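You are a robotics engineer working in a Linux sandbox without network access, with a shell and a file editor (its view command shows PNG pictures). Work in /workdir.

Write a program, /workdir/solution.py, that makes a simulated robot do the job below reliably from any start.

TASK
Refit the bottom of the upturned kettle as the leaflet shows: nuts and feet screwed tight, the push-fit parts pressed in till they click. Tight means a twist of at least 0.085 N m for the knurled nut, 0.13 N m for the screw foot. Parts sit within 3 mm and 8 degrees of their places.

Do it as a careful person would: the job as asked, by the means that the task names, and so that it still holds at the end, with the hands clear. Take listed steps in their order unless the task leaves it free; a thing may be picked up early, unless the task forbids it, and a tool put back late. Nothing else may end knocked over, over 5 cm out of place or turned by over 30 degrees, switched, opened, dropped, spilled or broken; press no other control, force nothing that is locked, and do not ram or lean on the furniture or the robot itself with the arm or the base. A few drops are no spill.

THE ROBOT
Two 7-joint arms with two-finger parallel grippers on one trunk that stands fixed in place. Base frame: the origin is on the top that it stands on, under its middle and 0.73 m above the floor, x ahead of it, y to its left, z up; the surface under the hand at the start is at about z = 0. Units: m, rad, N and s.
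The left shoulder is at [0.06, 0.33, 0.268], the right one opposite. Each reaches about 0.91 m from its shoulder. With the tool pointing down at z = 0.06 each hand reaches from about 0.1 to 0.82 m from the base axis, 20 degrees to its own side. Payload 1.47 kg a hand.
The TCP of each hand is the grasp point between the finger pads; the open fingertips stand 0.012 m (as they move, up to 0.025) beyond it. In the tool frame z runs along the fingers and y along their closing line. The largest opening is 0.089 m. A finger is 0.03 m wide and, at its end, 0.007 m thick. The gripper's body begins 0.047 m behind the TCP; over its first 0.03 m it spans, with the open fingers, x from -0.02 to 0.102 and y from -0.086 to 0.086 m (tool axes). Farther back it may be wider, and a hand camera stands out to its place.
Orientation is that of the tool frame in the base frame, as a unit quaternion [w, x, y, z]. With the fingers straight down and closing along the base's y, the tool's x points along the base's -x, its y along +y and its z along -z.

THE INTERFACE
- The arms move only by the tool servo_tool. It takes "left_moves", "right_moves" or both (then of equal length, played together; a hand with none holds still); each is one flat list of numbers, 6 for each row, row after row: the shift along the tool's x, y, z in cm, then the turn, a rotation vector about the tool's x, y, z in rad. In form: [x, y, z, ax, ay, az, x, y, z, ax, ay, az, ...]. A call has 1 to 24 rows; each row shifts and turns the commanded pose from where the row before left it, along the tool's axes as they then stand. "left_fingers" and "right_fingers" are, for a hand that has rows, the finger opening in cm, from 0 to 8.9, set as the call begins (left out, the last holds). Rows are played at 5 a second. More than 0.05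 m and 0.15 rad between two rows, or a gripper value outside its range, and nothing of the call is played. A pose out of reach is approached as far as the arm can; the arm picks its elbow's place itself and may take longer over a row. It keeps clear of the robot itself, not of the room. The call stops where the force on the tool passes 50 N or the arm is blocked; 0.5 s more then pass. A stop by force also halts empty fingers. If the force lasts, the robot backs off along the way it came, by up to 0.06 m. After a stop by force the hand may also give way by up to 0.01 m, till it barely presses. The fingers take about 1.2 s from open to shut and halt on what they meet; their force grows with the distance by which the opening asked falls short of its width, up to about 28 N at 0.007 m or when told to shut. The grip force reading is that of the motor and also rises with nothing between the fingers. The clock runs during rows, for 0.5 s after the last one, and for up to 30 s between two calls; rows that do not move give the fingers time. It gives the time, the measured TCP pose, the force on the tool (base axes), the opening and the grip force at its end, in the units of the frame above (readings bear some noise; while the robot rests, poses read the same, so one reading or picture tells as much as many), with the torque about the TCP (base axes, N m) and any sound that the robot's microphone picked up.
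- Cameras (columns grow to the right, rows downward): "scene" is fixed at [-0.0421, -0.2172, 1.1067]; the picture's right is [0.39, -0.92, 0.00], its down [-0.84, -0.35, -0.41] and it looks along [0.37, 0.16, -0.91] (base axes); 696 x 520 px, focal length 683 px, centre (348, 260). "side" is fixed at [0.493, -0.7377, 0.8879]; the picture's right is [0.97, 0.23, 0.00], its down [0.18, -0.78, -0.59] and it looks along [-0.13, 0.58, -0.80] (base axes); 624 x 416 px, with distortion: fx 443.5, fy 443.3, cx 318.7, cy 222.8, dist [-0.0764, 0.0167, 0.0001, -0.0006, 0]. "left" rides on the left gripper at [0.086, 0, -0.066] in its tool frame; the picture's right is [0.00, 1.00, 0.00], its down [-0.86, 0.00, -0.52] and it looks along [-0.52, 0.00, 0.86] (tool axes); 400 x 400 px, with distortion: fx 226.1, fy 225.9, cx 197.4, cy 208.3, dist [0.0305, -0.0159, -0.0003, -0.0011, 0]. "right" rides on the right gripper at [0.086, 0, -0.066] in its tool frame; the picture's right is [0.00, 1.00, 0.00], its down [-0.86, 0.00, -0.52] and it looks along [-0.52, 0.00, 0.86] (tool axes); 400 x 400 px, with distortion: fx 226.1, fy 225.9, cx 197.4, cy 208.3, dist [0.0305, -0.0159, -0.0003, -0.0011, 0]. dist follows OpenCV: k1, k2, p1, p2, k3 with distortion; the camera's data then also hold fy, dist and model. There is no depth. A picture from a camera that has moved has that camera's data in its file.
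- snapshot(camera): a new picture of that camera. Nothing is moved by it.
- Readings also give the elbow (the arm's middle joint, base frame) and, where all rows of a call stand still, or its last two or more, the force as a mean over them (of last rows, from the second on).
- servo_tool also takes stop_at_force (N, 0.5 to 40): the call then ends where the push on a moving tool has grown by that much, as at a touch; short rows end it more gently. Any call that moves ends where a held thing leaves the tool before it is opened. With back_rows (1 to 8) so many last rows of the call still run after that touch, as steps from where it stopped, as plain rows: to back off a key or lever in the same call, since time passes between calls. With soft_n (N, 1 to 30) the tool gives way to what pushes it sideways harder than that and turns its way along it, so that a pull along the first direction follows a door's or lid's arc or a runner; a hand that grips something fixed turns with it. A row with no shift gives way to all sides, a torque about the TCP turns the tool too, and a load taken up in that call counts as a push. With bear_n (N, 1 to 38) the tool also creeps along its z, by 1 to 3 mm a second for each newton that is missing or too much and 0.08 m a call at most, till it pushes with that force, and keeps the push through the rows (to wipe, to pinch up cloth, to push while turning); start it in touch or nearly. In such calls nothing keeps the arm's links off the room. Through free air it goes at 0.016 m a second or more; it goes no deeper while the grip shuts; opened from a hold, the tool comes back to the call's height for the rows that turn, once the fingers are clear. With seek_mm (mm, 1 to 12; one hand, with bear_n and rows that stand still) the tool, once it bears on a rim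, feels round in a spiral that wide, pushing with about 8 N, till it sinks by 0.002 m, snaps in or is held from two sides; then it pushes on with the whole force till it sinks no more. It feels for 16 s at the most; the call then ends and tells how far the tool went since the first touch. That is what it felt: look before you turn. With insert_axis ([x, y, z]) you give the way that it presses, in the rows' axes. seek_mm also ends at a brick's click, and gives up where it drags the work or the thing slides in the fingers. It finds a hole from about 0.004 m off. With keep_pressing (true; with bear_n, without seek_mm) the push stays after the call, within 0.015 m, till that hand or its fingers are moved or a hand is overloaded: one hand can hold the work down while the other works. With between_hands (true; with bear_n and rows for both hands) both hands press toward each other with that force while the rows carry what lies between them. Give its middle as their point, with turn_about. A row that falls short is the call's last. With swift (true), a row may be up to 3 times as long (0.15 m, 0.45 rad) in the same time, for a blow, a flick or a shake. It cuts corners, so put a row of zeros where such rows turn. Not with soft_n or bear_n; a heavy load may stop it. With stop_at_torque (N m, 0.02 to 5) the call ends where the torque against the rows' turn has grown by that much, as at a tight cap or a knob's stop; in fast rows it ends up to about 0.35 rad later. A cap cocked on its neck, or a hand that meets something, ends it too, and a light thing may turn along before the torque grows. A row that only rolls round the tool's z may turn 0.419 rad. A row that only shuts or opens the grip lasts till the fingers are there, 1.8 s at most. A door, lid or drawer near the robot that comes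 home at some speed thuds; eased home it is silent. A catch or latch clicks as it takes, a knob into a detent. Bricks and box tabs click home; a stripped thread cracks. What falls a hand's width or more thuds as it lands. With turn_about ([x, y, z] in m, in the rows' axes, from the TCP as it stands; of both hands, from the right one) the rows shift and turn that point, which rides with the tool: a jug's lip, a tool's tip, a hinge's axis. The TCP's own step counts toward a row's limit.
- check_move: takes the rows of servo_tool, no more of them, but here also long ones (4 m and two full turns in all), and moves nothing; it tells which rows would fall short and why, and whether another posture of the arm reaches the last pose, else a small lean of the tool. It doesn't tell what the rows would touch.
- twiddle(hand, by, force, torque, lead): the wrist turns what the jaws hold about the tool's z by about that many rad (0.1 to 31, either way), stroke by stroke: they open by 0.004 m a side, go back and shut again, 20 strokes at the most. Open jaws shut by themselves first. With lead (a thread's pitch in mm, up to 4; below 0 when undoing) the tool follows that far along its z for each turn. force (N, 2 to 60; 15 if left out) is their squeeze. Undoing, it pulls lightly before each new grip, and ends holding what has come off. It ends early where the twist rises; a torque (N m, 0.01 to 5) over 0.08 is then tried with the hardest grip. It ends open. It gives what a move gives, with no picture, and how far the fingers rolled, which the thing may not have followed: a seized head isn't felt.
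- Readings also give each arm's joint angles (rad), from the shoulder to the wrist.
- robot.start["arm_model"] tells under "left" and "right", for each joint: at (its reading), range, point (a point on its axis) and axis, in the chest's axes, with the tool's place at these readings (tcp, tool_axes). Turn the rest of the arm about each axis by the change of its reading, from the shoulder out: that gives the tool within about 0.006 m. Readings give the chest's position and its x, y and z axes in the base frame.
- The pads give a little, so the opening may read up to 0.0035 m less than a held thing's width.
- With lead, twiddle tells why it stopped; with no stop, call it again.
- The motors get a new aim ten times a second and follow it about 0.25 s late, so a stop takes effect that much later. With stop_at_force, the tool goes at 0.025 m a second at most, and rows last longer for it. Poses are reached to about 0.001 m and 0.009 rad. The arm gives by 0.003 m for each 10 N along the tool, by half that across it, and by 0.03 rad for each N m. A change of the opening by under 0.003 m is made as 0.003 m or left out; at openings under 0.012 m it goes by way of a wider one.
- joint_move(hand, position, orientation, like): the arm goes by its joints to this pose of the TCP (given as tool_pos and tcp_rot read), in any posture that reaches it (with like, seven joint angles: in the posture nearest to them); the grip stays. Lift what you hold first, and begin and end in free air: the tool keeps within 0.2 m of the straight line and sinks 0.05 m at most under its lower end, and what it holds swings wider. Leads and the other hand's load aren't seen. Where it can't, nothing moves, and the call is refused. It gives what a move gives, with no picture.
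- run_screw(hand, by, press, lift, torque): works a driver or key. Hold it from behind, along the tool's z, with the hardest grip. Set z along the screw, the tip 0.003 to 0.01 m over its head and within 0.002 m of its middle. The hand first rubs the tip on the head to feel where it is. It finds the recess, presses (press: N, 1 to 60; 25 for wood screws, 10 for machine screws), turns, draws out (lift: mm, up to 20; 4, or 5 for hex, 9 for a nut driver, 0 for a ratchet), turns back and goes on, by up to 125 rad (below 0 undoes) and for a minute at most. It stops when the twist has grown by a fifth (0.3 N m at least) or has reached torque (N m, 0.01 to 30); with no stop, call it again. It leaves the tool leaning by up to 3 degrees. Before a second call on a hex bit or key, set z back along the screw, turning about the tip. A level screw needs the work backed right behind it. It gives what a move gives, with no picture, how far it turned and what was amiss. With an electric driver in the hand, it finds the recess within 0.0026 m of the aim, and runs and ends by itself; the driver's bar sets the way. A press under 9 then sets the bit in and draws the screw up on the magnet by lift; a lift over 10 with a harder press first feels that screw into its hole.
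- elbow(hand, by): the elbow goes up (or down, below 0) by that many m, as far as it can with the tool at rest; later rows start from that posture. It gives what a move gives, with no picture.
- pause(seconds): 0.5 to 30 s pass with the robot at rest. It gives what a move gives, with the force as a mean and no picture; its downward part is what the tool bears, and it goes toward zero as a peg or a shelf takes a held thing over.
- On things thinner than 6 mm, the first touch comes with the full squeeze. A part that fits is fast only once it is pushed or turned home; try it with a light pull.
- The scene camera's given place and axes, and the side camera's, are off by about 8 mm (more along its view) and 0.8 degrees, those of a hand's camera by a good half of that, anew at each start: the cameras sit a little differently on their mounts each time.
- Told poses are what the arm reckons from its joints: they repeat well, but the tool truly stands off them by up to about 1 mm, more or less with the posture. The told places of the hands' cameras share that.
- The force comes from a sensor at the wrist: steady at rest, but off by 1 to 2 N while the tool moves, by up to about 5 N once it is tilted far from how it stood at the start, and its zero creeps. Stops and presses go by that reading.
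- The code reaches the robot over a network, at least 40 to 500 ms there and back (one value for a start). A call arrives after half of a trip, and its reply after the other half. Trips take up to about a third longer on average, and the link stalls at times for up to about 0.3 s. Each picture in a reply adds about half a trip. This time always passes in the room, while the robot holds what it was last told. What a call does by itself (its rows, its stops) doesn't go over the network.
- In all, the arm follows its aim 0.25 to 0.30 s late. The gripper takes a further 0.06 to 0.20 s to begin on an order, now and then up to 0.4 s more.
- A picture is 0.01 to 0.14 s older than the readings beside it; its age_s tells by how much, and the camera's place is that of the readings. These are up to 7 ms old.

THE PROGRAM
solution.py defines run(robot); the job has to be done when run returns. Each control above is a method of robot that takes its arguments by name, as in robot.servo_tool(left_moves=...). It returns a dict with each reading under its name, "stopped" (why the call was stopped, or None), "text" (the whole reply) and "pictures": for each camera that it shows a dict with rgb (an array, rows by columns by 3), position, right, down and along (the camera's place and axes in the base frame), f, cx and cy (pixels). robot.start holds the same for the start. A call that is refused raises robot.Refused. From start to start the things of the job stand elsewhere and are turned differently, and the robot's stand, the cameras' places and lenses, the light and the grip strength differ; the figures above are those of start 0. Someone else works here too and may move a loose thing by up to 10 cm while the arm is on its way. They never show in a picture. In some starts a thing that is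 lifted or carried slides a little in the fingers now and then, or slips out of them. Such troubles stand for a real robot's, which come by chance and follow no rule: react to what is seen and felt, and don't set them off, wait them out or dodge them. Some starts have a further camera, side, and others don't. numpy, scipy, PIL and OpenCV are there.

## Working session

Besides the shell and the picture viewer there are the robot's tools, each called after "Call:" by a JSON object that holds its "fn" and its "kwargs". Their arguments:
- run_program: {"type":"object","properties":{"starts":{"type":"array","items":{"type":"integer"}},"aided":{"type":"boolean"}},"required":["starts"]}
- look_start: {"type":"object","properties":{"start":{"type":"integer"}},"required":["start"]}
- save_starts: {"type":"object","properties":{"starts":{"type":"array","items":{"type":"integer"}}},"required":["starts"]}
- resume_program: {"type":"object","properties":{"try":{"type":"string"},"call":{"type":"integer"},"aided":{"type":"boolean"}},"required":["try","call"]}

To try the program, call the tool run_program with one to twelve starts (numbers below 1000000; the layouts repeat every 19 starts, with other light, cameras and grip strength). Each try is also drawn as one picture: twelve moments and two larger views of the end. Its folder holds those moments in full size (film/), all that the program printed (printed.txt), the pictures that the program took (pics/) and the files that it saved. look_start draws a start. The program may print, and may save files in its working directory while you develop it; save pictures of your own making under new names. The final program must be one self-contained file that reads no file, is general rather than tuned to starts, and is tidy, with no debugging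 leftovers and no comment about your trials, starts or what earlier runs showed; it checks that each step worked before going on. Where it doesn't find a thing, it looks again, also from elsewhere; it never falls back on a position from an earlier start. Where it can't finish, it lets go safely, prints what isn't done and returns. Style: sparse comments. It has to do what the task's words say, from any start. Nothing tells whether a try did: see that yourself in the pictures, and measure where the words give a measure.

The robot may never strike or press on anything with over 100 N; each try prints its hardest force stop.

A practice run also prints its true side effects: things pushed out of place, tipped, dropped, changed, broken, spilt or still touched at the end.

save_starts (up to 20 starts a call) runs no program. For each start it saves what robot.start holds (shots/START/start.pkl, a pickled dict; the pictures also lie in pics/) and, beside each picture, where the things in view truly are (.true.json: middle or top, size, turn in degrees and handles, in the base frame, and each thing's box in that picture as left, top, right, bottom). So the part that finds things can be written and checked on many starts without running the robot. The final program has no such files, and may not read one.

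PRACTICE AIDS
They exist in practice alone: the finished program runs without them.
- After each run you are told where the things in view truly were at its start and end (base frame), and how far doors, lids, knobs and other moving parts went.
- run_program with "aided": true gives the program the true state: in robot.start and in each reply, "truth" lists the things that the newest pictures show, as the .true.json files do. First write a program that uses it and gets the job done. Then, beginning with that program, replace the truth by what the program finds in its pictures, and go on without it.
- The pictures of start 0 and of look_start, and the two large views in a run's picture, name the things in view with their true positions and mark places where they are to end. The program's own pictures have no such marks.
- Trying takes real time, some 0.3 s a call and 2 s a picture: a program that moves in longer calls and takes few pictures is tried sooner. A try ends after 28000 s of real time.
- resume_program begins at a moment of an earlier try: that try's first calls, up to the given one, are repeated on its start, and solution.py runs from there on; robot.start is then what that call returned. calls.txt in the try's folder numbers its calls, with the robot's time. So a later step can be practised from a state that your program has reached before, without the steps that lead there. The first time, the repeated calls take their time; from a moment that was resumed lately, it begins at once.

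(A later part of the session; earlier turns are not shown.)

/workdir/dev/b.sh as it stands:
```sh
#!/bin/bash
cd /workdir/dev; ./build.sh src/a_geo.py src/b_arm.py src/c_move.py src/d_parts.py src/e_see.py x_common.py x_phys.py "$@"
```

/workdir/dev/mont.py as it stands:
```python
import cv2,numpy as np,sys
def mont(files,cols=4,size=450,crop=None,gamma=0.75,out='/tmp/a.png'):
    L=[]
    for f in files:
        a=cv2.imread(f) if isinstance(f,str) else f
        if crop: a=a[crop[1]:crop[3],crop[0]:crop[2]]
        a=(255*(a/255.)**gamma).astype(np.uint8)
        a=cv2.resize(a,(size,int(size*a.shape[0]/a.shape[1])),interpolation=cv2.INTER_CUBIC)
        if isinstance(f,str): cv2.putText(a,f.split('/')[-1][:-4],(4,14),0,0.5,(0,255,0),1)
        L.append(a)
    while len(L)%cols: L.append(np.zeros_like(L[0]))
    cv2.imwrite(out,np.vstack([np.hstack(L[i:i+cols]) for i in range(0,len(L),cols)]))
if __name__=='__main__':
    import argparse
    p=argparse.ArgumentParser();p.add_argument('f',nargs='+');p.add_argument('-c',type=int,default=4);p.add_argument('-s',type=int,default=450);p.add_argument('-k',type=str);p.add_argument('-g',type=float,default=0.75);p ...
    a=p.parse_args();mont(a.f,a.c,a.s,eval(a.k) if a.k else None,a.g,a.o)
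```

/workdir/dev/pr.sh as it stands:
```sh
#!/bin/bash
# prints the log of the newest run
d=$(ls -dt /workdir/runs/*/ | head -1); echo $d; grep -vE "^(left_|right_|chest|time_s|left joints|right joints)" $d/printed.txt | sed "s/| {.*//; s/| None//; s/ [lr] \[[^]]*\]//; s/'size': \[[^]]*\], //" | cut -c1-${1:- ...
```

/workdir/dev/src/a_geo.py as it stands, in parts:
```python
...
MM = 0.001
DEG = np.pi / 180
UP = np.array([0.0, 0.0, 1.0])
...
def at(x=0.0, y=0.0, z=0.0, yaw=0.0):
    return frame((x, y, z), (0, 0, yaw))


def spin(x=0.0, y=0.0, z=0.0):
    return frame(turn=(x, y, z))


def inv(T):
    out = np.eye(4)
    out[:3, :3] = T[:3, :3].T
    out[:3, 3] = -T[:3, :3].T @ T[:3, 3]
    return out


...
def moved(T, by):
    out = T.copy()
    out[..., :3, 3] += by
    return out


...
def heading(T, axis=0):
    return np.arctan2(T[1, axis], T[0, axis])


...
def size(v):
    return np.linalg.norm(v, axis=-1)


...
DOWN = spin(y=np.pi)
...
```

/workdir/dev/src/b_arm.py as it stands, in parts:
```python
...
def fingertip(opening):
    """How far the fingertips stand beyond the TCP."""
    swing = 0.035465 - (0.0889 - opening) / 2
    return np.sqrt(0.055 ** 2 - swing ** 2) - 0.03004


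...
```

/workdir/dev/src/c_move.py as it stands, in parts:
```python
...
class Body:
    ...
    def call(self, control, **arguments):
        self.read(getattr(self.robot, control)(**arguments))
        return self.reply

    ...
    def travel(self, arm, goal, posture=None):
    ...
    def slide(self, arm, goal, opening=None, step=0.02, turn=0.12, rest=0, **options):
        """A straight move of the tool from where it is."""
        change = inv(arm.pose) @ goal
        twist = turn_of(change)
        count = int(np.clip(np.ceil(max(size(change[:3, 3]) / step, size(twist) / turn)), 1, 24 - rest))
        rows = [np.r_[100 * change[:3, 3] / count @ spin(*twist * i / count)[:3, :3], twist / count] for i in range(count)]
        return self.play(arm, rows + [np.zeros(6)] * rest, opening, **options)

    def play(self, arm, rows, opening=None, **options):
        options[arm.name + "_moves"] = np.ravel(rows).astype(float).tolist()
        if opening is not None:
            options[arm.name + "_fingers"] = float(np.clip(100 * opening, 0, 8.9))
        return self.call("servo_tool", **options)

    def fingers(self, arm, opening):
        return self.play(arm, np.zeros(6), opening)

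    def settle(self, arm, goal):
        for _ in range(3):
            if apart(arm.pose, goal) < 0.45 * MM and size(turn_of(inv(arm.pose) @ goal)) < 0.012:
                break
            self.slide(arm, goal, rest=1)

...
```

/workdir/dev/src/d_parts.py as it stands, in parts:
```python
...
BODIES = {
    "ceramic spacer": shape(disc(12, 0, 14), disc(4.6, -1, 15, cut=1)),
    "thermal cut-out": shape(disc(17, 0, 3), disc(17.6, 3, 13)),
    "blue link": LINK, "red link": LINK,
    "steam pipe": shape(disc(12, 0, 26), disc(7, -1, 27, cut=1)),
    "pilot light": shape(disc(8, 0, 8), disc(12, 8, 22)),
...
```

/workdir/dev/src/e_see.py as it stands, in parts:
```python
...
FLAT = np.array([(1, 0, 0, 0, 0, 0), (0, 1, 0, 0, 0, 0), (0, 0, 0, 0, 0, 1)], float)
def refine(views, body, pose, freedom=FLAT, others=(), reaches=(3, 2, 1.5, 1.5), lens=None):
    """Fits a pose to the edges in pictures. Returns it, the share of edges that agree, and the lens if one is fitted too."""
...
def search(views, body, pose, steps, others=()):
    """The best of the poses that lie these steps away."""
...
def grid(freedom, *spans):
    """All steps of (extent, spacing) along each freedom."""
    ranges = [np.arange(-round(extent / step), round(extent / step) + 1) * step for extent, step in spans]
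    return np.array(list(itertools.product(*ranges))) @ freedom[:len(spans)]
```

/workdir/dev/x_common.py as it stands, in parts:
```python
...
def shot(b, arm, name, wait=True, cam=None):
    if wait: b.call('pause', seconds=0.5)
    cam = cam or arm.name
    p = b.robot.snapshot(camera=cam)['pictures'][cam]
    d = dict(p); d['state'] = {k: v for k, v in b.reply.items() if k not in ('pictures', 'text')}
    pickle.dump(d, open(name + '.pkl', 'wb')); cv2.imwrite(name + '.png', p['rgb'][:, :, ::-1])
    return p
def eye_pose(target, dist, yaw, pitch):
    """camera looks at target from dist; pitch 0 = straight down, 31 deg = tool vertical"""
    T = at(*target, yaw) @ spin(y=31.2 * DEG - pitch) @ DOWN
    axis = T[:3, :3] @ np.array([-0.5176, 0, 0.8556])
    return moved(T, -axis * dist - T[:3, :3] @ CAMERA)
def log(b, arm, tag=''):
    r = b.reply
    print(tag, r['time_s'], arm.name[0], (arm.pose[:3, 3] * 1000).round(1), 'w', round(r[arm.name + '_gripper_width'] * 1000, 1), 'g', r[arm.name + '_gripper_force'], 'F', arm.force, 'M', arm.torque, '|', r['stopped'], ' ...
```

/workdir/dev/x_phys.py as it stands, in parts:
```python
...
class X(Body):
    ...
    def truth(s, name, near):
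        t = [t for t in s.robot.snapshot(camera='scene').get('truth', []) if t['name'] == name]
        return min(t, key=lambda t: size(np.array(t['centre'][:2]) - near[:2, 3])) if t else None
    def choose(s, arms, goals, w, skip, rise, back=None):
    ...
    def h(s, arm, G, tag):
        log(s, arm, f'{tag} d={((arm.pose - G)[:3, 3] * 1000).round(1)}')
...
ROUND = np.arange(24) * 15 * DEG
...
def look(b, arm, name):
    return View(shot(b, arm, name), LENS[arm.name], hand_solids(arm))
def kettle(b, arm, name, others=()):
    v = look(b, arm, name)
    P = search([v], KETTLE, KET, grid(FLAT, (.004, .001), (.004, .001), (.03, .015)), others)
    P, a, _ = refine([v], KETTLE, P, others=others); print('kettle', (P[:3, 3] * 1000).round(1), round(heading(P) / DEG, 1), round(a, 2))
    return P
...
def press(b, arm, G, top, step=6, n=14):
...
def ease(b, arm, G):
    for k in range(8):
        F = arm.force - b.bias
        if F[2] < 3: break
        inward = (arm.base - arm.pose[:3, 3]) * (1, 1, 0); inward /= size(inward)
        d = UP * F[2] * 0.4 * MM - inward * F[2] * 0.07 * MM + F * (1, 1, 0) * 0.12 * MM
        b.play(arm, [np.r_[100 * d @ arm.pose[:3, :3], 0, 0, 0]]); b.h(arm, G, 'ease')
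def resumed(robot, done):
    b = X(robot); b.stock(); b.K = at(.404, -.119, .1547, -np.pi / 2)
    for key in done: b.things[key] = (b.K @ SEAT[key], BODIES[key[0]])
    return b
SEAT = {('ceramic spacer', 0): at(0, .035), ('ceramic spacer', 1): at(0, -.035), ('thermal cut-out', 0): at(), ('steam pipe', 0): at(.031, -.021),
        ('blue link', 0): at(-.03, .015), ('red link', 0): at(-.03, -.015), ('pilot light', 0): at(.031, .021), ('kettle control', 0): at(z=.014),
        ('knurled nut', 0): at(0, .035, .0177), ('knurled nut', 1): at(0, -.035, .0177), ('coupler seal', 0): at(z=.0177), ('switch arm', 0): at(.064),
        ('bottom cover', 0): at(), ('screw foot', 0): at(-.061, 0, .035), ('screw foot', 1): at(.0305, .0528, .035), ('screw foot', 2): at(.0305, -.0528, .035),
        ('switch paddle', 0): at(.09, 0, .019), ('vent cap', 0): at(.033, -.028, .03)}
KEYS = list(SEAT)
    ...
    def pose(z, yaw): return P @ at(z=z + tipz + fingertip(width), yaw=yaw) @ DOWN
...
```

```bash
cd /workdir; dev/pr.sh | head -24; cat runs/021_start0/calls.txt | tail -50 | tr '\n' ';'; cd runs/021_start0; python3 ../../dev/mont.py w290.png p1_high.png p1_hover.png hover2.png down.png pressed.png -c 3 -s 500
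```

```text
/workdir/runs/021_start0/
ask 0.031 1114.0 w 30.7 g 0.7 F [-0.3 -0.1  0.3] M [ 0.06 -0.01  0.03]  
lift 1115.1 w 30.7 g 0.6 F [-0.4 -0.2  0.2] M [ 0.07 -0.03  0.04]  
{'name': 'coupler seal', 'centre': [0.27, -0.221, 0.012], 'yaw': 119.0, 'tilt': 0, 'foot_top_z': [0.006, 0.017]}
ask 0.03 1119.9 w 30.0 g 1.4 F [-0.5  0.3  0.1] M [-0.01 -0.05  0.03]  
lift 1120.9 w 30.0 g 0.6 F [-0.3  0.   0.3] M [ 0.03 -0.01  0.02]  
{'name': 'coupler seal', 'centre': [0.27, -0.222, 0.012], 'yaw': 119.0, 'tilt': 0, 'foot_top_z': [0.007, 0.018]}
ask 0.029 1128.9 w 29.2 g 0.8 F [-0.3  0.2  0.7] M [ 0.06 -0.02  0.03]  
lift 1130.0 w 29.2 g 1.2 F [-0.2  0.1 -0.1] M [0.03 0.02 0.03]  
{'name': 'coupler seal', 'centre': [0.269, -0.221, 0.01], 'yaw': 117.0, 'tilt': 0, 'foot_top_z': [0.004, 0.016]}
ask 0.028 1135.9 w 28.9 g 1.3 F [-0.6  0.1  0.7] M [ 0.01 -0.05  0.03]  
lift 1137.0 w 28.5 g 0.2 F [-0.6  0.2  0.1] M [ 0.01 -0.06  0.04]  
{'name': 'coupler seal', 'centre': [0.271, -0.221, 0.006], 'yaw': 114.0, 'tilt': 0, 'foot_top_z': [0.0, 0.011]}
ask 0.026 1146.0 w 26.6 g 1.3 F [-0.3  0.1  0.5] M [ 0.07 -0.01  0.02]  
lift 1147.0 w 26.6 g 1.1 F [-0.3  0.2 -0.4] M [ 0.01 -0.02  0.04]  
{'name': 'coupler seal', 'centre': [0.27, -0.221, 0.01], 'yaw': 114.0, 'tilt': 0, 'foot_top_z': [0.005, 0.016]}
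ask 0.029 1152.0 w 29.6 g 2.2 F [-0.1  0.   0.4] M [0.03 0.02 0.04]  
lift 1153.1 w 29.6 g 1.4 F [-0.3  0.4  0.3] M [-0.02 -0.02  0.04]  
{'name': 'coupler seal', 'centre': [0.27, -0.221, 0.012], 'yaw': 112.0, 'tilt': 0, 'foot_top_z': [0.006, 0.017]}
choose left 1.14 gap 3.5
hover 1166.0 w 28.9 g 0.1 F [-0.3  0.3 -0.2] M [-0.01  0.    0.04]  
kettle [ 405.3 -122.2  154.7] -90.7 0.55
hover d=[ 0.4 -0.3 30.3] 1171.9 w 28.9 g 0.0 F [-0.1  0.2 -0.1] M [0.   0.01 0.03]  
None [ 0.40533293 -0.12220817  0.1724    ]
1156 1143.6 s servo_tool;1157 1144.6 s servo_tool;1158 1146.0 s servo_tool;1159 1147.0 s servo_tool;1160 1147.2 s snapshot;1161 1148.3 s pause;1162 1148.5 s snapshot;1163 1149.6 s servo_tool;1164 1150.8 s servo_tool;1165 1152.0 s servo_tool;1166 1153.1 s servo_tool;1167 1153.2 s snapshot;1168 1154.3 s pause;1169 1154.5 s snapshot;1170 1155.5 s servo_tool;1171 1156.8 s servo_tool;1172 1159.2 s joint_move;1173 1160.6 s joint_move;1174 1161.7 s pause;1175 1161.8 s snapshot;1176 1163.0 s servo_tool;1177 1164.0 s servo_tool;1178 1165.0 s servo_tool;1179 1166.0 s servo_tool;1180 1167.1 s pause;1181 1167.2 s snapshot;1182 1168.4 s pause;1183 1168.5 s snapshot;1184 1169.8 s servo_tool;1185 1170.9 s servo_tool;1186 1171.9 s servo_tool;1187 1173.0 s pause;1188 1173.1 s snapshot;1189 1173.3 s snapshot;1190 1176.2 s servo_tool;1191 1177.3 s pause;1192 1177.4 s snapshot;1193 1177.6 s snapshot;1194 1178.5 s servo_tool;1195 1179.3 s servo_tool;1196 1180.1 s servo_tool;1197 1180.2 s snapshot;1198 1181.2 s servo_tool;1199 1182.0 s servo_tool;1200 1182.9 s servo_tool;1201 1183.0 s snapshot;1202 1183.1 s snapshot;1203 1183.3 s snapshot;1204 1184.5 s pause;1205 1184.6 s snapshot;
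```

View /tmp/a.png

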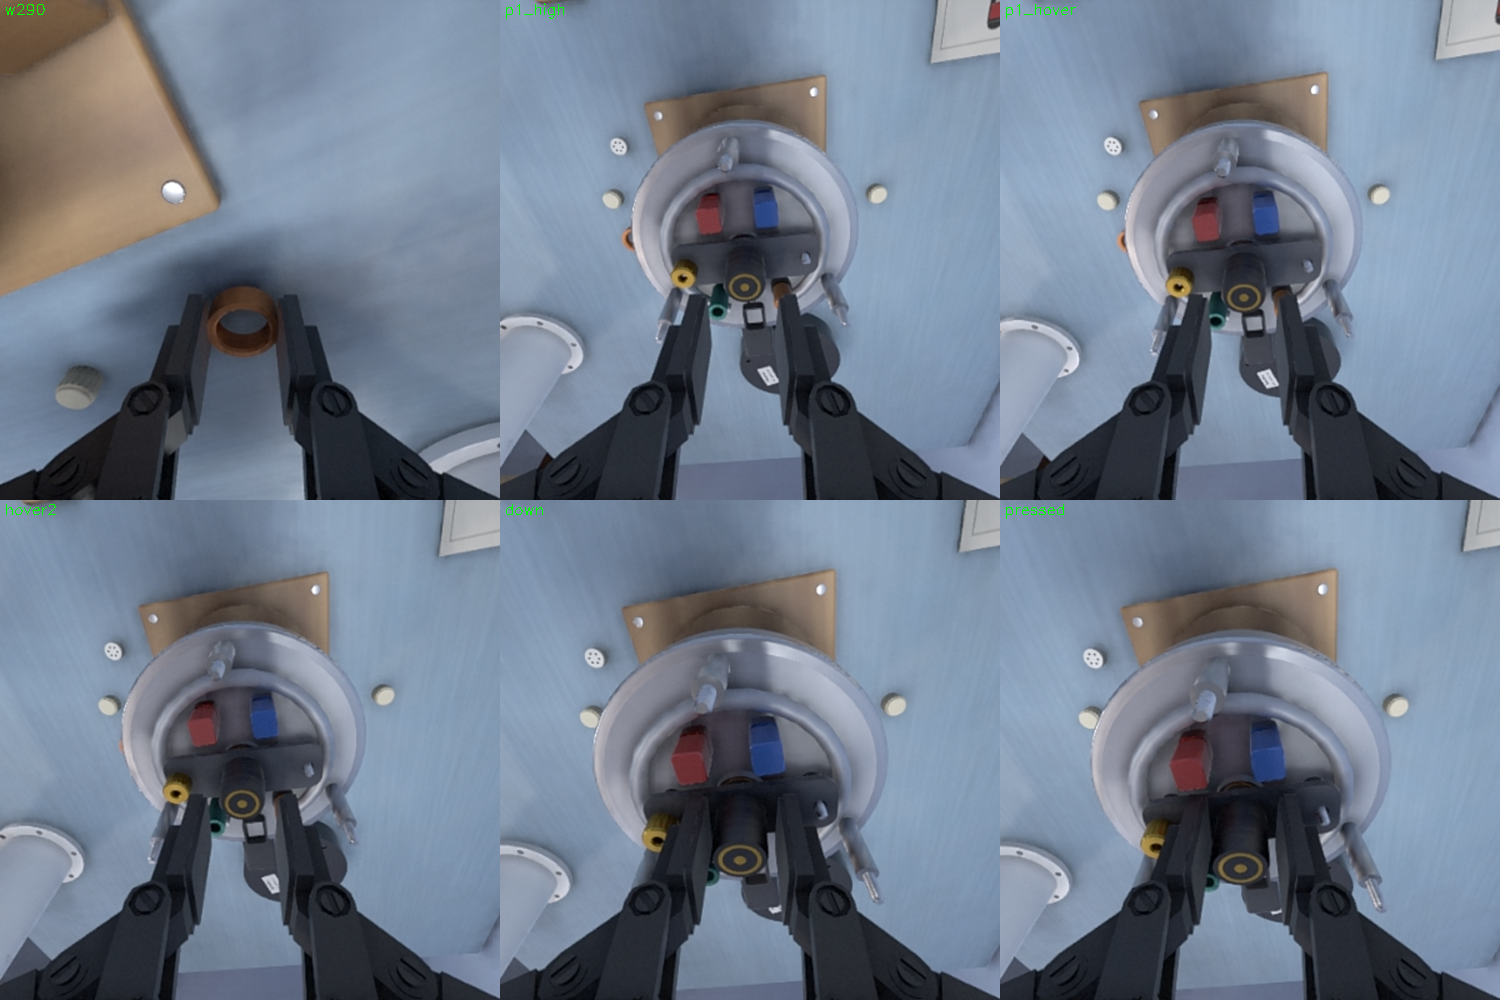

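```bash
cd /workdir/dev; cat > x10.py <<'E'

def run(robot):
    b = resumed(robot, KEYS[:8] + [('knurled nut', 1)]); arm = b.arms[0]; key = ('coupler seal', 0)
    b.K = at(.4043, -.1219, .1547, -89.2 * DEG)
    G = arm.pose.copy(); P = at(.2705, -.2215); body = b.things.pop(key)[1]; b.n = 1
    grip = inv(arm.pose) @ at(*G[:2, 3])
    for w in (.028, .025, .022, .019):
        b.fingers(arm, w); log(b, arm, f'ask {w}'); b.call('pause', seconds=1); log(b, arm, 'wait')
    b.slide(arm, moved(G, UP * .05)); arm.load = np.array([[0, 0, .02, .018]]); shot(b, arm, 'lift')
    seat = b.K @ SEAT[key]; o = arm.opening
    _, G, H, Q = b.choose([arm], [seat @ at(yaw=y) @ inv(grip) for y in ROUND], .035, None, .045); yaw = inv(seat) @ G
    b.travel(arm, H, Q)
    b.K = kettle(b, arm, 'k', [(arm.pose @ grip, body)]); seat = b.K @ SEAT[key]; G = seat @ yaw
    b.settle(arm, moved(G, UP * .03)); b.bias = arm.force; b.h(arm, G, 'hover'); shot(b, arm, 'hover2'); print(b.truth(key[0], seat), seat[:3, 3])
    b.slide(arm, moved(G, UP * .02), step=.002, stop_at_force=1.5); b.h(arm, G, 'down'); shot(b, arm, 'down'); print(b.truth(key[0], seat))
    for w in (.024, .028, .031, .034):
        b.fingers(arm, w); b.h(arm, G, f'open {w}'); shot(b, arm, f'open{int(w * 1000)}'); print(b.truth(key[0], seat))
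E
./b.sh x10.py
```

```text
942 /workdir/solution.py
```

Call:
{"fn": "resume_program", "kwargs": {"try": "020_start0", "call": 1121, "aided": true}}

```text
start 0: the program ran to its end; ended at 1151 s after 41 calls; force stops 0; side effects: none; picture: runs/022_start0/film.png
truly, at the start (base frame, m): thermal cut-out middle [0.341, 0.034, 0.007], turned 96.0 degrees; kettle control middle [0.505, 0.136, 0.015], turned -36.0 degrees; ceramic spacer middle [0.23, 0.23, 0.007], turned 144.0 degrees; ceramic spacer middle [0.296, -0.007, 0.007], turned 106.0 degrees; steam pipe middle [0.4, 0.036, 0.013], turned -5.0 degrees; coupler seal middle [0.18, -0.408, 0.006], turned -16.0 degrees; bottom cover middle [0.434, -0.388, 0.022], turned 106.0 degrees; knurled nut middle [0.601, -0.087, 0.006], turned -82.0 degrees; knurled nut middle [0.229, 0.173, 0.006], turned 2.0 degrees; red link middle [0.459, 0.261, 0.006], turned 6.0 degrees; blue link middle [0.329, 0.298, 0.006], turned 57.0 degrees; pilot light middle [0.111, -0.103, 0.006], turned 177.0 degrees; switch arm middle [0.394, 0.155, 0.005], turned -126.0 degrees; switch paddle middle [0.14, 0.134, 0.006], turned 155.0 degrees; screw foot middle [0.442, 0.061, 0.007], turned 136.0 degrees; screw foot middle [0.546, -0.153, 0.007], turned -35.0 degrees
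truly, at the end (base frame, m): kettle control middle [0.405, -0.121, 0.182], turned -91.0 degrees; steam pipe middle [0.384, -0.152, 0.167], turned -22.0 degrees; coupler seal middle [0.406, -0.121, 0.201], turned -143.0 degrees; bottom cover middle [0.434, -0.388, 0.022], turned 106.0 degrees; knurled nut middle [0.37, -0.122, 0.177], turned -17.0 degrees; knurled nut middle [0.229, 0.173, 0.006], turned 2.0 degrees; red link middle [0.39, -0.092, 0.166], turned -89.0 degrees; blue link middle [0.42, -0.092, 0.166], turned -90.0 degrees; pilot light middle [0.425, -0.153, 0.166], turned -44.0 degrees; switch arm middle [0.394, 0.155, 0.005], turned -126.0 degrees; switch paddle middle [0.14, 0.134, 0.006], turned 155.0 degrees; screw foot middle [0.442, 0.061, 0.007], turned 136.0 degrees; screw foot middle [0.546, -0.153, 0.007], turned -35.0 degrees; screw foot middle [0.257, -0.121, 0.007], turned 26.0 degrees; vent cap middle [0.285, -0.068, 0.007], turned 108.0 degrees; kettle body middle [0.405, -0.144, 0.106], turned -90.0 degrees
.7 g 5.8 F [ 0.  -0.6  0.4] M [0.06 0.04 0.02] | None | {"left joints allow a turn about the tool's z of": [4.363, -2.793]}
wait 1122.6 l [ 270.3 -221.2   29.1] w 20.7 g 5.9 F [ 0.2 -0.6  0.7] M [0.03 0.05 0.03] | None | {}
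choose left 0.93 gap 4.0
kettle [ 405.3 -122.1  154.7] -90.6 0.56
hover d=[ 0.1  0.2 29.5] 1135.1 l [ 405.4 -121.9  230.7] w 20.7 g 5.7 F [ 0.   0.2 -0.1] M [-0.01  0.03  0.03] | None | {"left joints allow a turn about the tool's z of": [5.411, -0.873]}
{'name': 'coupler seal', 'centre': [0.406, -0.122, 0.207], 'size': [0.031, 0.031, 0.011], 'yaw': -138.0, 'tilt': 0, 'foot_top_z': [0.202, 0.213]} [ 0.40528627 -0.12211519  0.1724    ]
down d=[ 0.9 -0.6 24.5] 1138.2 l [ 406.2 -122.7  225.7] w 20.7 g 6.3 F [-0.6  0.6  0.5] M [-0.03 -0.03  0.04] | stopped in row 5 (left hand): the force on the tool changed by as much as was asked; the commanded pose now lies on the row's line, as far along as the tool got | {"left joints allow a turn about the tool's z of": [5.585, -0.873]}
{'name': 'coupler seal', 'centre': [0.406, -0.123, 0.202], 'size': [0.031, 0.031, 0.011], 'yaw': -137.0, 'tilt': 0, 'foot_top_z': [0.197, 0.208]}
open 0.024 d=[ 0.8 -0.8 24.9] 1141.0 l [ 406.1 -122.9  226.1] w 22.6 g 2.9 F [1.7 0.5 0.7] M [-0.01 -0.04  0.04] | None | {"left joints allow a turn about the tool's z of": [5.585, -0.873]}
{'name': 'coupler seal', 'centre': [0.406, -0.123, 0.202], 'size': [0.031, 0.031, 0.011], 'yaw': -142.0, 'tilt': 5, 'foot_top_z': [0.195, 0.21]}
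open 0.028 d=[ 0.8  0.1 24.6] 1143.7 l [ 406.1 -122.   225.8] w 29.6 g 2.2 F [1.1 0.5 0.2] M [ 0.06 -0.06  0.08] | None | {"left joints allow a turn about the tool's z of": [5.585, -0.873]}
{'name': 'coupler seal', 'centre': [0.405, -0.122, 0.201], 'size': [0.031, 0.031, 0.011], 'yaw': -143.0, 'tilt': 7, 'foot_top_z': [0.193, 0.209]}
open 0.031 d=[ 0.1 -0.3 24.9] 1146.5 l [ 405.4 -122.4  226.1] w 31.8 g 0.3 F [-0.1 -0.1 -0.2] M [ 0.05 -0.01  0.03] | None | {"left joints allow a turn about the tool's z of": [5.585, -0.873]}
{'name': 'coupler seal', 'centre': [0.406, -0.121, 0.201], 'size': [0.031, 0.031, 0.011], 'yaw': -143.0, 'tilt': 7, 'foot_top_z': [0.192, 0.209]}
open 0.034 d=[ 0.1 -0.2 25. ] 1149.4 l [ 405.4 -122.3  226.2] w 34.8 g 0.0 F [-0.2 -0.3 -0.4] M [ 0.06 -0.01  0.03] | None | {"left joints allow a turn about the tool's z of": [5.585, -0.873]}
{'name': 'coupler seal', 'centre': [0.406, -0.121, 0.201], 'size': [0.031, 0.031, 0.011], 'yaw': -143.0, 'tilt': 7, 'foot_top_z': [0.192, 0.209]}
```

```bash
cd /workdir; dev/pr.sh; cd runs/022_start0; tail -1 calls.txt; python3 ../../dev/mont.py lift.png hover2.png down.png open24.png open28.png open31.png open34.png -c 4 -s 480 -k 100,100,300,340
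```

```text
/workdir/runs/022_start0/
ask 0.028 1112.9 w 27.4 g 1.1 F [-0.1 -0.1  0.7] M [0.07 0.01 0.04]  
wait 1114.5 w 27.4 g 1.3 F [ 0.1 -0.3  0.8] M [0.1  0.04 0.04]  
ask 0.025 1115.5 w 25.2 g 2.1 F [-0.1 -0.4  0.2] M [0.08 0.02 0.04]  
wait 1117.2 w 25.2 g 2.2 F [-0.2 -0.3  0.3] M [0.1  0.02 0.03]  
ask 0.022 1118.2 w 22.6 g 3.7 F [ 0.2 -0.3  0.1] M [0.09 0.05 0.04]  
wait 1120.0 w 22.6 g 3.7 F [ 0.1 -0.3 -0.1] M [0.08 0.05 0.03]  
ask 0.019 1121.0 w 20.7 g 5.8 F [ 0.  -0.6  0.4] M [0.06 0.04 0.02]  
wait 1122.6 w 20.7 g 5.9 F [ 0.2 -0.6  0.7] M [0.03 0.05 0.03]  
choose left 0.93 gap 4.0
kettle [ 405.3 -122.1  154.7] -90.6 0.56
hover d=[ 0.1  0.2 29.5] 1135.1 w 20.7 g 5.7 F [ 0.   0.2 -0.1] M [-0.01  0.03  0.03]  
{'name': 'coupler seal', 'centre': [0.406, -0.122, 0.207], 'yaw': -138.0, 'tilt': 0, 'foot_top_z': [0.202, 0.213]} [ 0.40528627 -0.12211519  0.1724    ]
down d=[ 0.9 -0.6 24.5] 1138.2 w 20.7 g 6.3 F [-0.6  0.6  0.5] M [-0.03 -0.03  0.04] | stopped in row 5 (left hand): the force on the tool changed by as much as was asked
{'name': 'coupler seal', 'centre': [0.406, -0.123, 0.202], 'yaw': -137.0, 'tilt': 0, 'foot_top_z': [0.197, 0.208]}
open 0.024 d=[ 0.8 -0.8 24.9] 1141.0 w 22.6 g 2.9 F [1.7 0.5 0.7] M [-0.01 -0.04  0.04]  
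{'name': 'coupler seal', 'centre': [0.406, -0.123, 0.202], 'yaw': -142.0, 'tilt': 5, 'foot_top_z': [0.195, 0.21]}
open 0.028 d=[ 0.8  0.1 24.6] 1143.7 w 29.6 g 2.2 F [1.1 0.5 0.2] M [ 0.06 -0.06  0.08]  
{'name': 'coupler seal', 'centre': [0.405, -0.122, 0.201], 'yaw': -143.0, 'tilt': 7, 'foot_top_z': [0.193, 0.209]}
open 0.031 d=[ 0.1 -0.3 24.9] 1146.5 w 31.8 g 0.3 F [-0.1 -0.1 -0.2] M [ 0.05 -0.01  0.03]  
{'name': 'coupler seal', 'centre': [0.406, -0.121, 0.201], 'yaw': -143.0, 'tilt': 7, 'foot_top_z': [0.192, 0.209]}
open 0.034 d=[ 0.1 -0.2 25. ] 1149.4 w 34.8 g 0.0 F [-0.2 -0.3 -0.4] M [ 0.06 -0.01  0.03]  
{'name': 'coupler seal', 'centre': [0.406, -0.121, 0.201], 'yaw': -143.0, 'tilt': 7, 'foot_top_z': [0.192, 0.209]}
1162 1150.8 s snapshot
```

View /tmp/a.png

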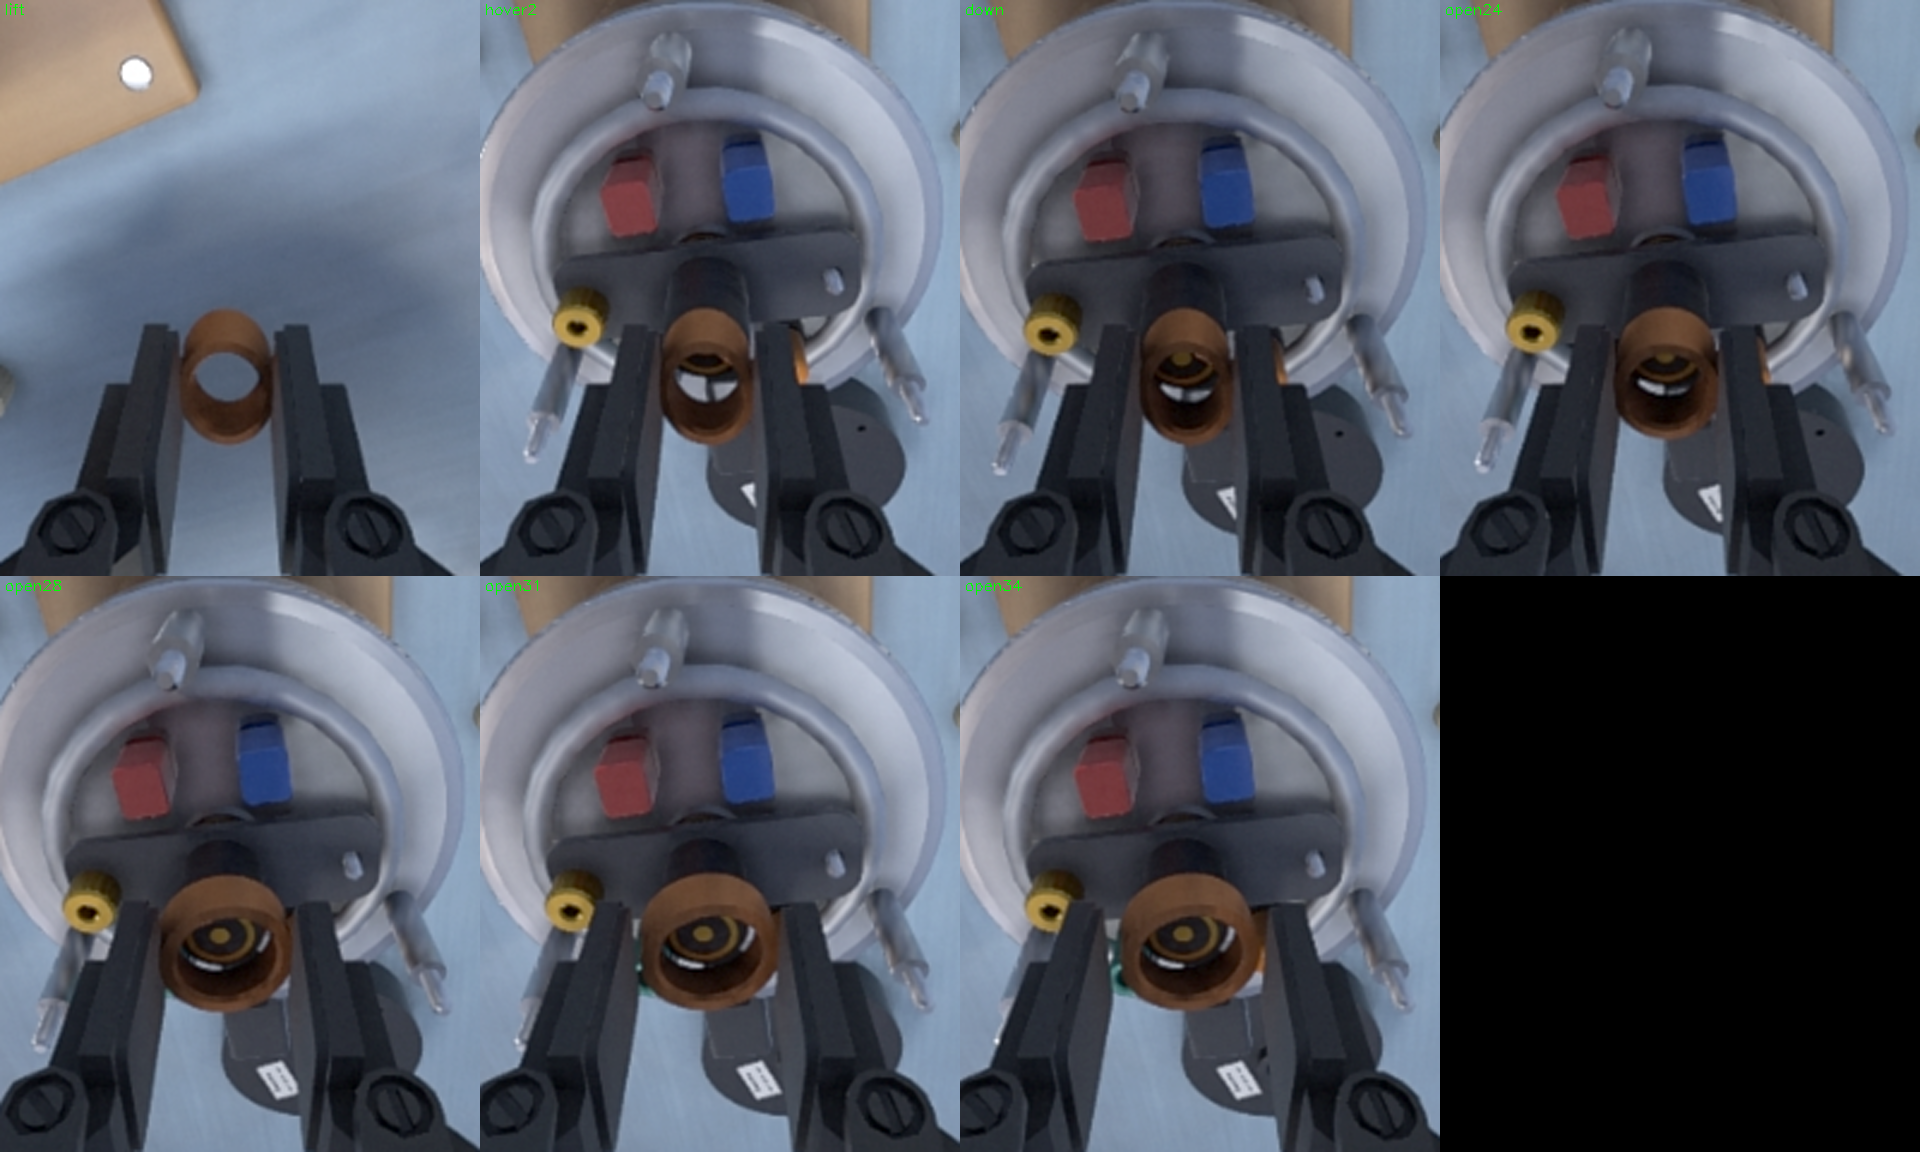

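```bash
cd /workdir/dev; cat > x10.py <<'E'

def run(robot):
    b = resumed(robot, KEYS[:8] + [('knurled nut', 1)]); arm = b.arms[0]; key = ('coupler seal', 0)
    b.K = at(.4053, -.1221, .1547, -90.6 * DEG); seat = b.K @ SEAT[key]
    G = seat @ at(z=.0107 + fingertip(.0245), yaw=heading(inv(seat) @ arm.pose) + np.pi) @ DOWN
    b.slide(arm, moved(G, UP * .034)); b.fingers(arm, .0245); b.settle(arm, moved(G, UP * .031)); b.bias = arm.force; b.h(arm, G, 'hover'); shot(b, arm, 'hover')
    b.slide(arm, G, step=.002, stop_at_force=3); b.h(arm, G, 'down'); shot(b, arm, 'down'); print(b.truth(key[0], seat))
    for k in range(8):
        press(b, arm, G, 12, step=4, n=3); print(b.truth(key[0], seat))
        if arm.force[2] < 3: b.slide(arm, G, step=.002, stop_at_force=3); b.h(arm, G, 'down')
    shot(b, arm, 'pressed')
E
./b.sh x10.py
```

```text
936 /workdir/solution.py
```

Call:
{"fn": "resume_program", "kwargs": {"try": "022_start0", "call": 1162, "aided": true}}

```text
start 0: the program ran to its end; ended at 1183 s after 45 calls; force stops 0; side effects: kb seal is still touched; picture: runs/023_start0/film.png
truly, at the start (base frame, m): thermal cut-out middle [0.341, 0.034, 0.007], turned 96.0 degrees; kettle control middle [0.505, 0.136, 0.015], turned -36.0 degrees; ceramic spacer middle [0.23, 0.23, 0.007], turned 144.0 degrees; ceramic spacer middle [0.296, -0.007, 0.007], turned 106.0 degrees; steam pipe middle [0.4, 0.036, 0.013], turned -5.0 degrees; coupler seal middle [0.18, -0.408, 0.006], turned -16.0 degrees; bottom cover middle [0.434, -0.388, 0.022], turned 106.0 degrees; knurled nut middle [0.601, -0.087, 0.006], turned -82.0 degrees; knurled nut middle [0.229, 0.173, 0.006], turned 2.0 degrees; red link middle [0.459, 0.261,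 0.006], turned 6.0 degrees; blue link middle [0.329, 0.298, 0.006], turned 57.0 degrees; pilot light middle [0.111, -0.103, 0.006], turned 177.0 degrees; switch arm middle [0.394, 0.155, 0.005], turned -126.0 degrees; switch paddle middle [0.14, 0.134, 0.006], turned 155.0 degrees; screw foot middle [0.442, 0.061, 0.007], turned 136.0 degrees; screw foot middle [0.546, -0.153, 0.007], turned -35.0 degrees
truly, at the end (base frame, m): thermal cut-out middle [0.404, -0.121, 0.161], turned 79.0 degrees; kettle control middle [0.405, -0.121, 0.182], turned -90.0 degrees; steam pipe middle [0.384, -0.152, 0.167], turned -22.0 degrees; coupler seal middle [0.405, -0.121, 0.185], turned -143.0 degrees; bottom cover middle [0.434, -0.388, 0.022], turned 106.0 degrees; knurled nut middle [0.37, -0.121, 0.177], turned -17.0 degrees; knurled nut middle [0.229, 0.173, 0.006], turned 2.0 degrees; red link middle [0.39, -0.092, 0.166], turned -89.0 degrees; blue link middle [0.42, -0.092, 0.166], turned -90.0 degrees; pilot light middle [0.425, -0.153, 0.166], turned -44.0 degrees; switch arm middle [0.394, 0.155, 0.005], turned -126.0 degrees; switch paddle middle [0.14, 0.134, 0.006], turned 155.0 degrees; screw foot middle [0.442, 0.061, 0.007], turned 136.0 degrees; screw foot middle [0.546, -0.153, 0.007], turned -35.0 degrees; screw foot middle [0.257, -0.121, 0.007], turned 26.0 degrees; vent cap middle [0.285, -0.068, 0.007], turned 108.0 degrees
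n about the tool's z of": [5.585, -0.873]}
press d=[-0.4  1.2 14.9] 1173.8 l [ 404.9 -120.9  222.9] w 24.1 g 0.6 F [-0.5 -0.2  9.2] M [-0.04  0.02  0.04] | None | {"left joints allow a turn about the tool's z of": [5.585, -0.873]}
{'name': 'coupler seal', 'centre': [0.406, -0.121, 0.193], 'size': [0.031, 0.031, 0.011], 'yaw': -143.0, 'tilt': 1, 'foot_top_z': [0.187, 0.198]}
press d=[-0.4  1.2 14.8] 1174.8 l [ 404.9 -120.9  222.8] w 24.1 g 0.0 F [-0.5 -0.5  9. ] M [0.   0.01 0.05] | None | {"left joints allow a turn about the tool's z of": [5.585, -0.873]}
press d=[-0.3  1.3 13.8] 1175.6 l [ 405.  -120.8  221.8] w 24.1 g 0.1 F [-0.6 -0.2  9.2] M [-0.04  0.    0.04] | None | {"left joints allow a turn about the tool's z of": [5.585, -0.873]}
press d=[-0.4  1.3 12.6] 1176.5 l [ 404.9 -120.8  220.6] w 24.1 g 0.1 F [-0.9 -0.2  9.2] M [-0.02 -0.02  0.03] | None | {"left joints allow a turn about the tool's z of": [5.585, -0.873]}
{'name': 'coupler seal', 'centre': [0.406, -0.121, 0.19], 'size': [0.031, 0.031, 0.011], 'yaw': -143.0, 'tilt': 1, 'foot_top_z': [0.184, 0.196]}
press d=[-0.7  1.2 11.8] 1177.5 l [ 404.6 -120.9  219.8] w 24.1 g 0.1 F [ 0.3 -0.2  8.7] M [ 0.03 -0.02  0.04] | None | {"left joints allow a turn about the tool's z of": [5.585, -0.873]}
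press d=[-0.2  1.3 10.2] 1178.3 l [ 405.1 -120.8  218.2] w 24.1 g 0.0 F [0.1 0.  8.8] M [ 0.02 -0.01  0.04] | None | {"left joints allow a turn about the tool's z of": [5.585, -0.873]}
press d=[-0.3  1.5  9.8] 1179.1 l [ 405.  -120.6  217.8] w 24.1 g 0.2 F [ 0.2 -2.   8.8] M [-0.04 -0.04  0.05] | None | {"left joints allow a turn about the tool's z of": [5.585, -0.873]}
{'name': 'coupler seal', 'centre': [0.405, -0.121, 0.187], 'size': [0.031, 0.031, 0.011], 'yaw': -143.0, 'tilt': 1, 'foot_top_z': [0.182, 0.193]}
press d=[-0.6  1.5  8.2] 1180.1 l [ 404.7 -120.6  216.2] w 24.1 g 0.0 F [-0.5 -0.4  9.1] M [-0.03  0.01  0.05] | None | {"left joints allow a turn about the tool's z of": [5.585, -0.873]}
press d=[-0.9  1.6  8. ] 1180.9 l [ 404.4 -120.5  216. ] w 24.4 g 1.0 F [ 1.4 -1.9  8.9] M [-0.05 -0.04  0.04] | None | {"left joints allow a turn about the tool's z of": [5.585, -0.873]}
press d=[-0.6  1.6  7.1] 1181.8 l [ 404.7 -120.5  215.1] w 24.1 g 0.3 F [-0.5 -0.3  9.3] M [-0.04  0.03  0.04] | None | {"left joints allow a turn about the tool's z of": [5.585, -0.873]}
{'name': 'coupler seal', 'centre': [0.405, -0.121, 0.185], 'size': [0.031, 0.031, 0.011], 'yaw': -143.0, 'tilt': 1, 'foot_top_z': [0.179, 0.191]}
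```

```bash
cd /workdir; dev/pr.sh; cd runs/023_start0; tail -1 calls.txt; python3 ../../dev/mont.py hover.png down.png pressed.png -c 3 -s 480 -k 100,100,300,340
```

```text
/workdir/runs/023_start0/
hover d=[ 0.1  0.3 31.1] 1154.9 w 24.1 g 0.0 F [-0.4  0.   0.1] M [ 0.02 -0.04  0.03]  
down d=[ 0.   0.3 24.2] 1158.0 w 24.1 g 0.1 F [-0.5  0.3  0.2] M [0.01 0.01 0.04] | stopped in row 6 (left hand): the force on the tool changed by as much as was asked; t
{'name': 'coupler seal', 'centre': [0.406, -0.122, 0.2], 'yaw': -143.0, 'tilt': 5, 'foot_top_z': [0.193, 0.208]}
press d=[ 0.2  0.2 24.3] 1160.4 w 24.1 g 0.0 F [0.  0.  1.7] M [0.03 0.03 0.05]  
press d=[-0.2  0.2 22.2] 1161.2 w 24.1 g 0.1 F [-0.8  0.7  1.3] M [0.02 0.07 0.03]  
press d=[ 0.   0.2 22.2] 1162.0 w 24.1 g 0.2 F [0.  0.1 2.3] M [0.02 0.06 0.05]  
{'name': 'coupler seal', 'centre': [0.406, -0.121, 0.199], 'yaw': -143.0, 'tilt': 2, 'foot_top_z': [0.193, 0.205]}
down d=[ 0.   0.3 21.5] 1163.4 w 24.1 g 0.0 F [ 0.   0.1 -0.1] M [0.01 0.02 0.04] | stopped in row 3 (left hand): the force on the tool changed by as much as was asked; t
press d=[-0.4  1.  20.8] 1164.2 w 24.1 g 0.0 F [-0.2 -0.1  0.3] M [0.05 0.   0.06]  
press d=[-0.3  0.9 20.4] 1165.0 w 24.1 g 0.5 F [0.  0.1 1.1] M [-0.01  0.02  0.05]  
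press d=[-0.2  0.8 20.4] 1165.9 w 24.1 g 0.0 F [-0.7  0.9  3.8] M [0.04 0.05 0.04]  
{'name': 'coupler seal', 'centre': [0.406, -0.121, 0.198], 'yaw': -143.0, 'tilt': 0, 'foot_top_z': [0.192, 0.203]}
press d=[-0.3  0.9 20.3] 1166.9 w 24.1 g 0.5 F [-0.2 -0.3  4.8] M [0.01 0.03 0.05]  
press d=[-0.3  0.8 19.9] 1167.7 w 24.1 g 0.4 F [-0.4  0.1  6. ] M [0.01 0.06 0.04]  
press d=[ 0.   1.  19.3] 1168.5 w 24.1 g 0.9 F [-0.6  0.1  6.2] M [0.01 0.01 0.04]  
{'name': 'coupler seal', 'centre': [0.406, -0.121, 0.197], 'yaw': -143.0, 'tilt': 0, 'foot_top_z': [0.191, 0.202]}
press d=[-0.3  0.9 18.7] 1169.5 w 24.1 g 0.1 F [ 0.4 -1.2  6.8] M [-0.07  0.05  0.07]  
press d=[-0.3  0.9 18.7] 1170.4 w 24.1 g 0.2 F [ 0.  -0.9  8.1] M [-0.04  0.05  0.05]  
press d=[-0.3  1.  18.2] 1171.2 w 24.1 g 0.4 F [-0.4 -0.5  9. ] M [-0.03  0.01  0.06]  
{'name': 'coupler seal', 'centre': [0.406, -0.121, 0.196], 'yaw': -143.0, 'tilt': 1, 'foot_top_z': [0.19, 0.201]}
press d=[-0.5  1.1 16.8] 1172.2 w 24.1 g 0.2 F [-0.3 -0.3  9.2] M [-0.04  0.04  0.04]  
press d=[-0.6  1.2 16.3] 1173.0 w 24.1 g 0.5 F [-0.3 -0.6  9.1] M [-0.03  0.03  0.04]  
press d=[-0.4  1.2 14.9] 1173.8 w 24.1 g 0.6 F [-0.5 -0.2  9.2] M [-0.04  0.02  0.04]  
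{'name': 'coupler seal', 'centre': [0.406, -0.121, 0.193], 'yaw': -143.0, 'tilt': 1, 'foot_top_z': [0.187, 0.198]}
press d=[-0.4  1.2 14.8] 1174.8 w 24.1 g 0.0 F [-0.5 -0.5  9. ] M [0.   0.01 0.05]  
press d=[-0.3  1.3 13.8] 1175.6 w 24.1 g 0.1 F [-0.6 -0.2  9.2] M [-0.04  0.    0.04]  
press d=[-0.4  1.3 12.6] 1176.5 w 24.1 g 0.1 F [-0.9 -0.2  9.2] M [-0.02 -0.02  0.03]  
{'name': 'coupler seal', 'centre': [0.406, -0.121, 0.19], 'yaw': -143.0, 'tilt': 1, 'foot_top_z': [0.184, 0.196]}
press d=[-0.7  1.2 11.8] 1177.5 w 24.1 g 0.1 F [ 0.3 -0.2  8.7] M [ 0.03 -0.02  0.04]  
press d=[-0.2  1.3 10.2] 1178.3 w 24.1 g 0.0 F [0.1 0.  8.8] M [ 0.02 -0.01  0.04]  
press d=[-0.3  1.5  9.8] 1179.1 w 24.1 g 0.2 F [ 0.2 -2.   8.8] M [-0.04 -0.04  0.05]  
{'name': 'coupler seal', 'centre': [0.405, -0.121, 0.187], 'yaw': -143.0, 'tilt': 1, 'foot_top_z': [0.182, 0.193]}
press d=[-0.6  1.5  8.2] 1180.1 w 24.1 g 0.0 F [-0.5 -0.4  9.1] M [-0.03  0.01  0.05]  
press d=[-0.9  1.6  8. ] 1180.9 w 24.4 g 1.0 F [ 1.4 -1.9  8.9] M [-0.05 -0.04  0.04]  
press d=[-0.6  1.6  7.1] 1181.8 w 24.1 g 0.3 F [-0.5 -0.3  9.3] M [-0.04  0.03  0.04]  
{'name': 'coupler seal', 'centre': [0.405, -0.121, 0.185], 'yaw': -143.0, 'tilt': 1, 'foot_top_z': [0.179, 0.191]}
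1207 1183.2 s snapshot
```

```bash
cd /workdir/dev; cat >> x_phys.py <<'E'
def press(b, arm, G, top, step=9, n=25, floor=8):
    inward = (arm.base - arm.pose[:3, 3]) * (1, 1, 0); inward /= size(inward); start = arm.pose[:3, 3].copy(); lean = (arm.force - b.bias)[2]
    for k in range(n):
        F = arm.force - b.bias
        if F[2] > top - 2: break
        more = min(step, top - F[2])
        d = -UP * more * 0.4 * MM + inward * (F[2] + more - lean) * 0.06 * MM + (F * 0.12 * MM + 0.3 * (start - arm.pose[:3, 3])) * (1, 1, 0); lean = F[2] + more
        b.play(arm, [np.r_[100 * d @ arm.pose[:3, :3], 0, 0, 0]]); b.h(arm, G, 'press'); h = b.reply.get('heard')
        if h: print('   HEARD', h); return True
E
cat > x11.py <<'E'

def run(robot):
    b = resumed(robot, KEYS[:8] + [('knurled nut', 1), ('coupler seal', 0)]); arm = b.arms[0]; key = ('coupler seal', 0)
    b.K = at(.4053, -.1221, .1547, -90.6 * DEG); seat = b.K @ SEAT[key]
    G = seat @ at(z=.0107 + fingertip(.0245), yaw=heading(inv(seat) @ arm.pose) + np.pi) @ DOWN; b.bias = np.zeros(3)
    press(b, arm, G, 36); print(b.truth(key[0], seat)); ease(b, arm, G); b.slide(arm, moved(G, UP * .05)); shot(b, arm, 'seal_done'); print(b.truth(key[0], seat))
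    key = ('switch arm', 0); body = BODIES[key[0]]
    b.travel(arm, eye_pose((.394, .155, 0), .16, 0, 20 * DEG)); v = look(b, arm, 'arm0'); best = []
    for s in (1, -1):
        for y in (0, np.pi):
            C = at(.394, .155, .005, -126 * DEG + y) @ spin(x=s * np.pi / 2) @ at(z=-.0125)
            C = search([v], body, C, grid(FLAT, (.005, .001), (.005, .001), (.1, .05))); C, a, _ = refine([v], body, C); print(s, y, a); best.append((a, C))
    b.things[key] = (max(best, key=lambda t: t[0])[1], body)
    print(b.things[key][0].round(4))
E
./b.sh x11.py
```

```text
948 /workdir/solution.py
```

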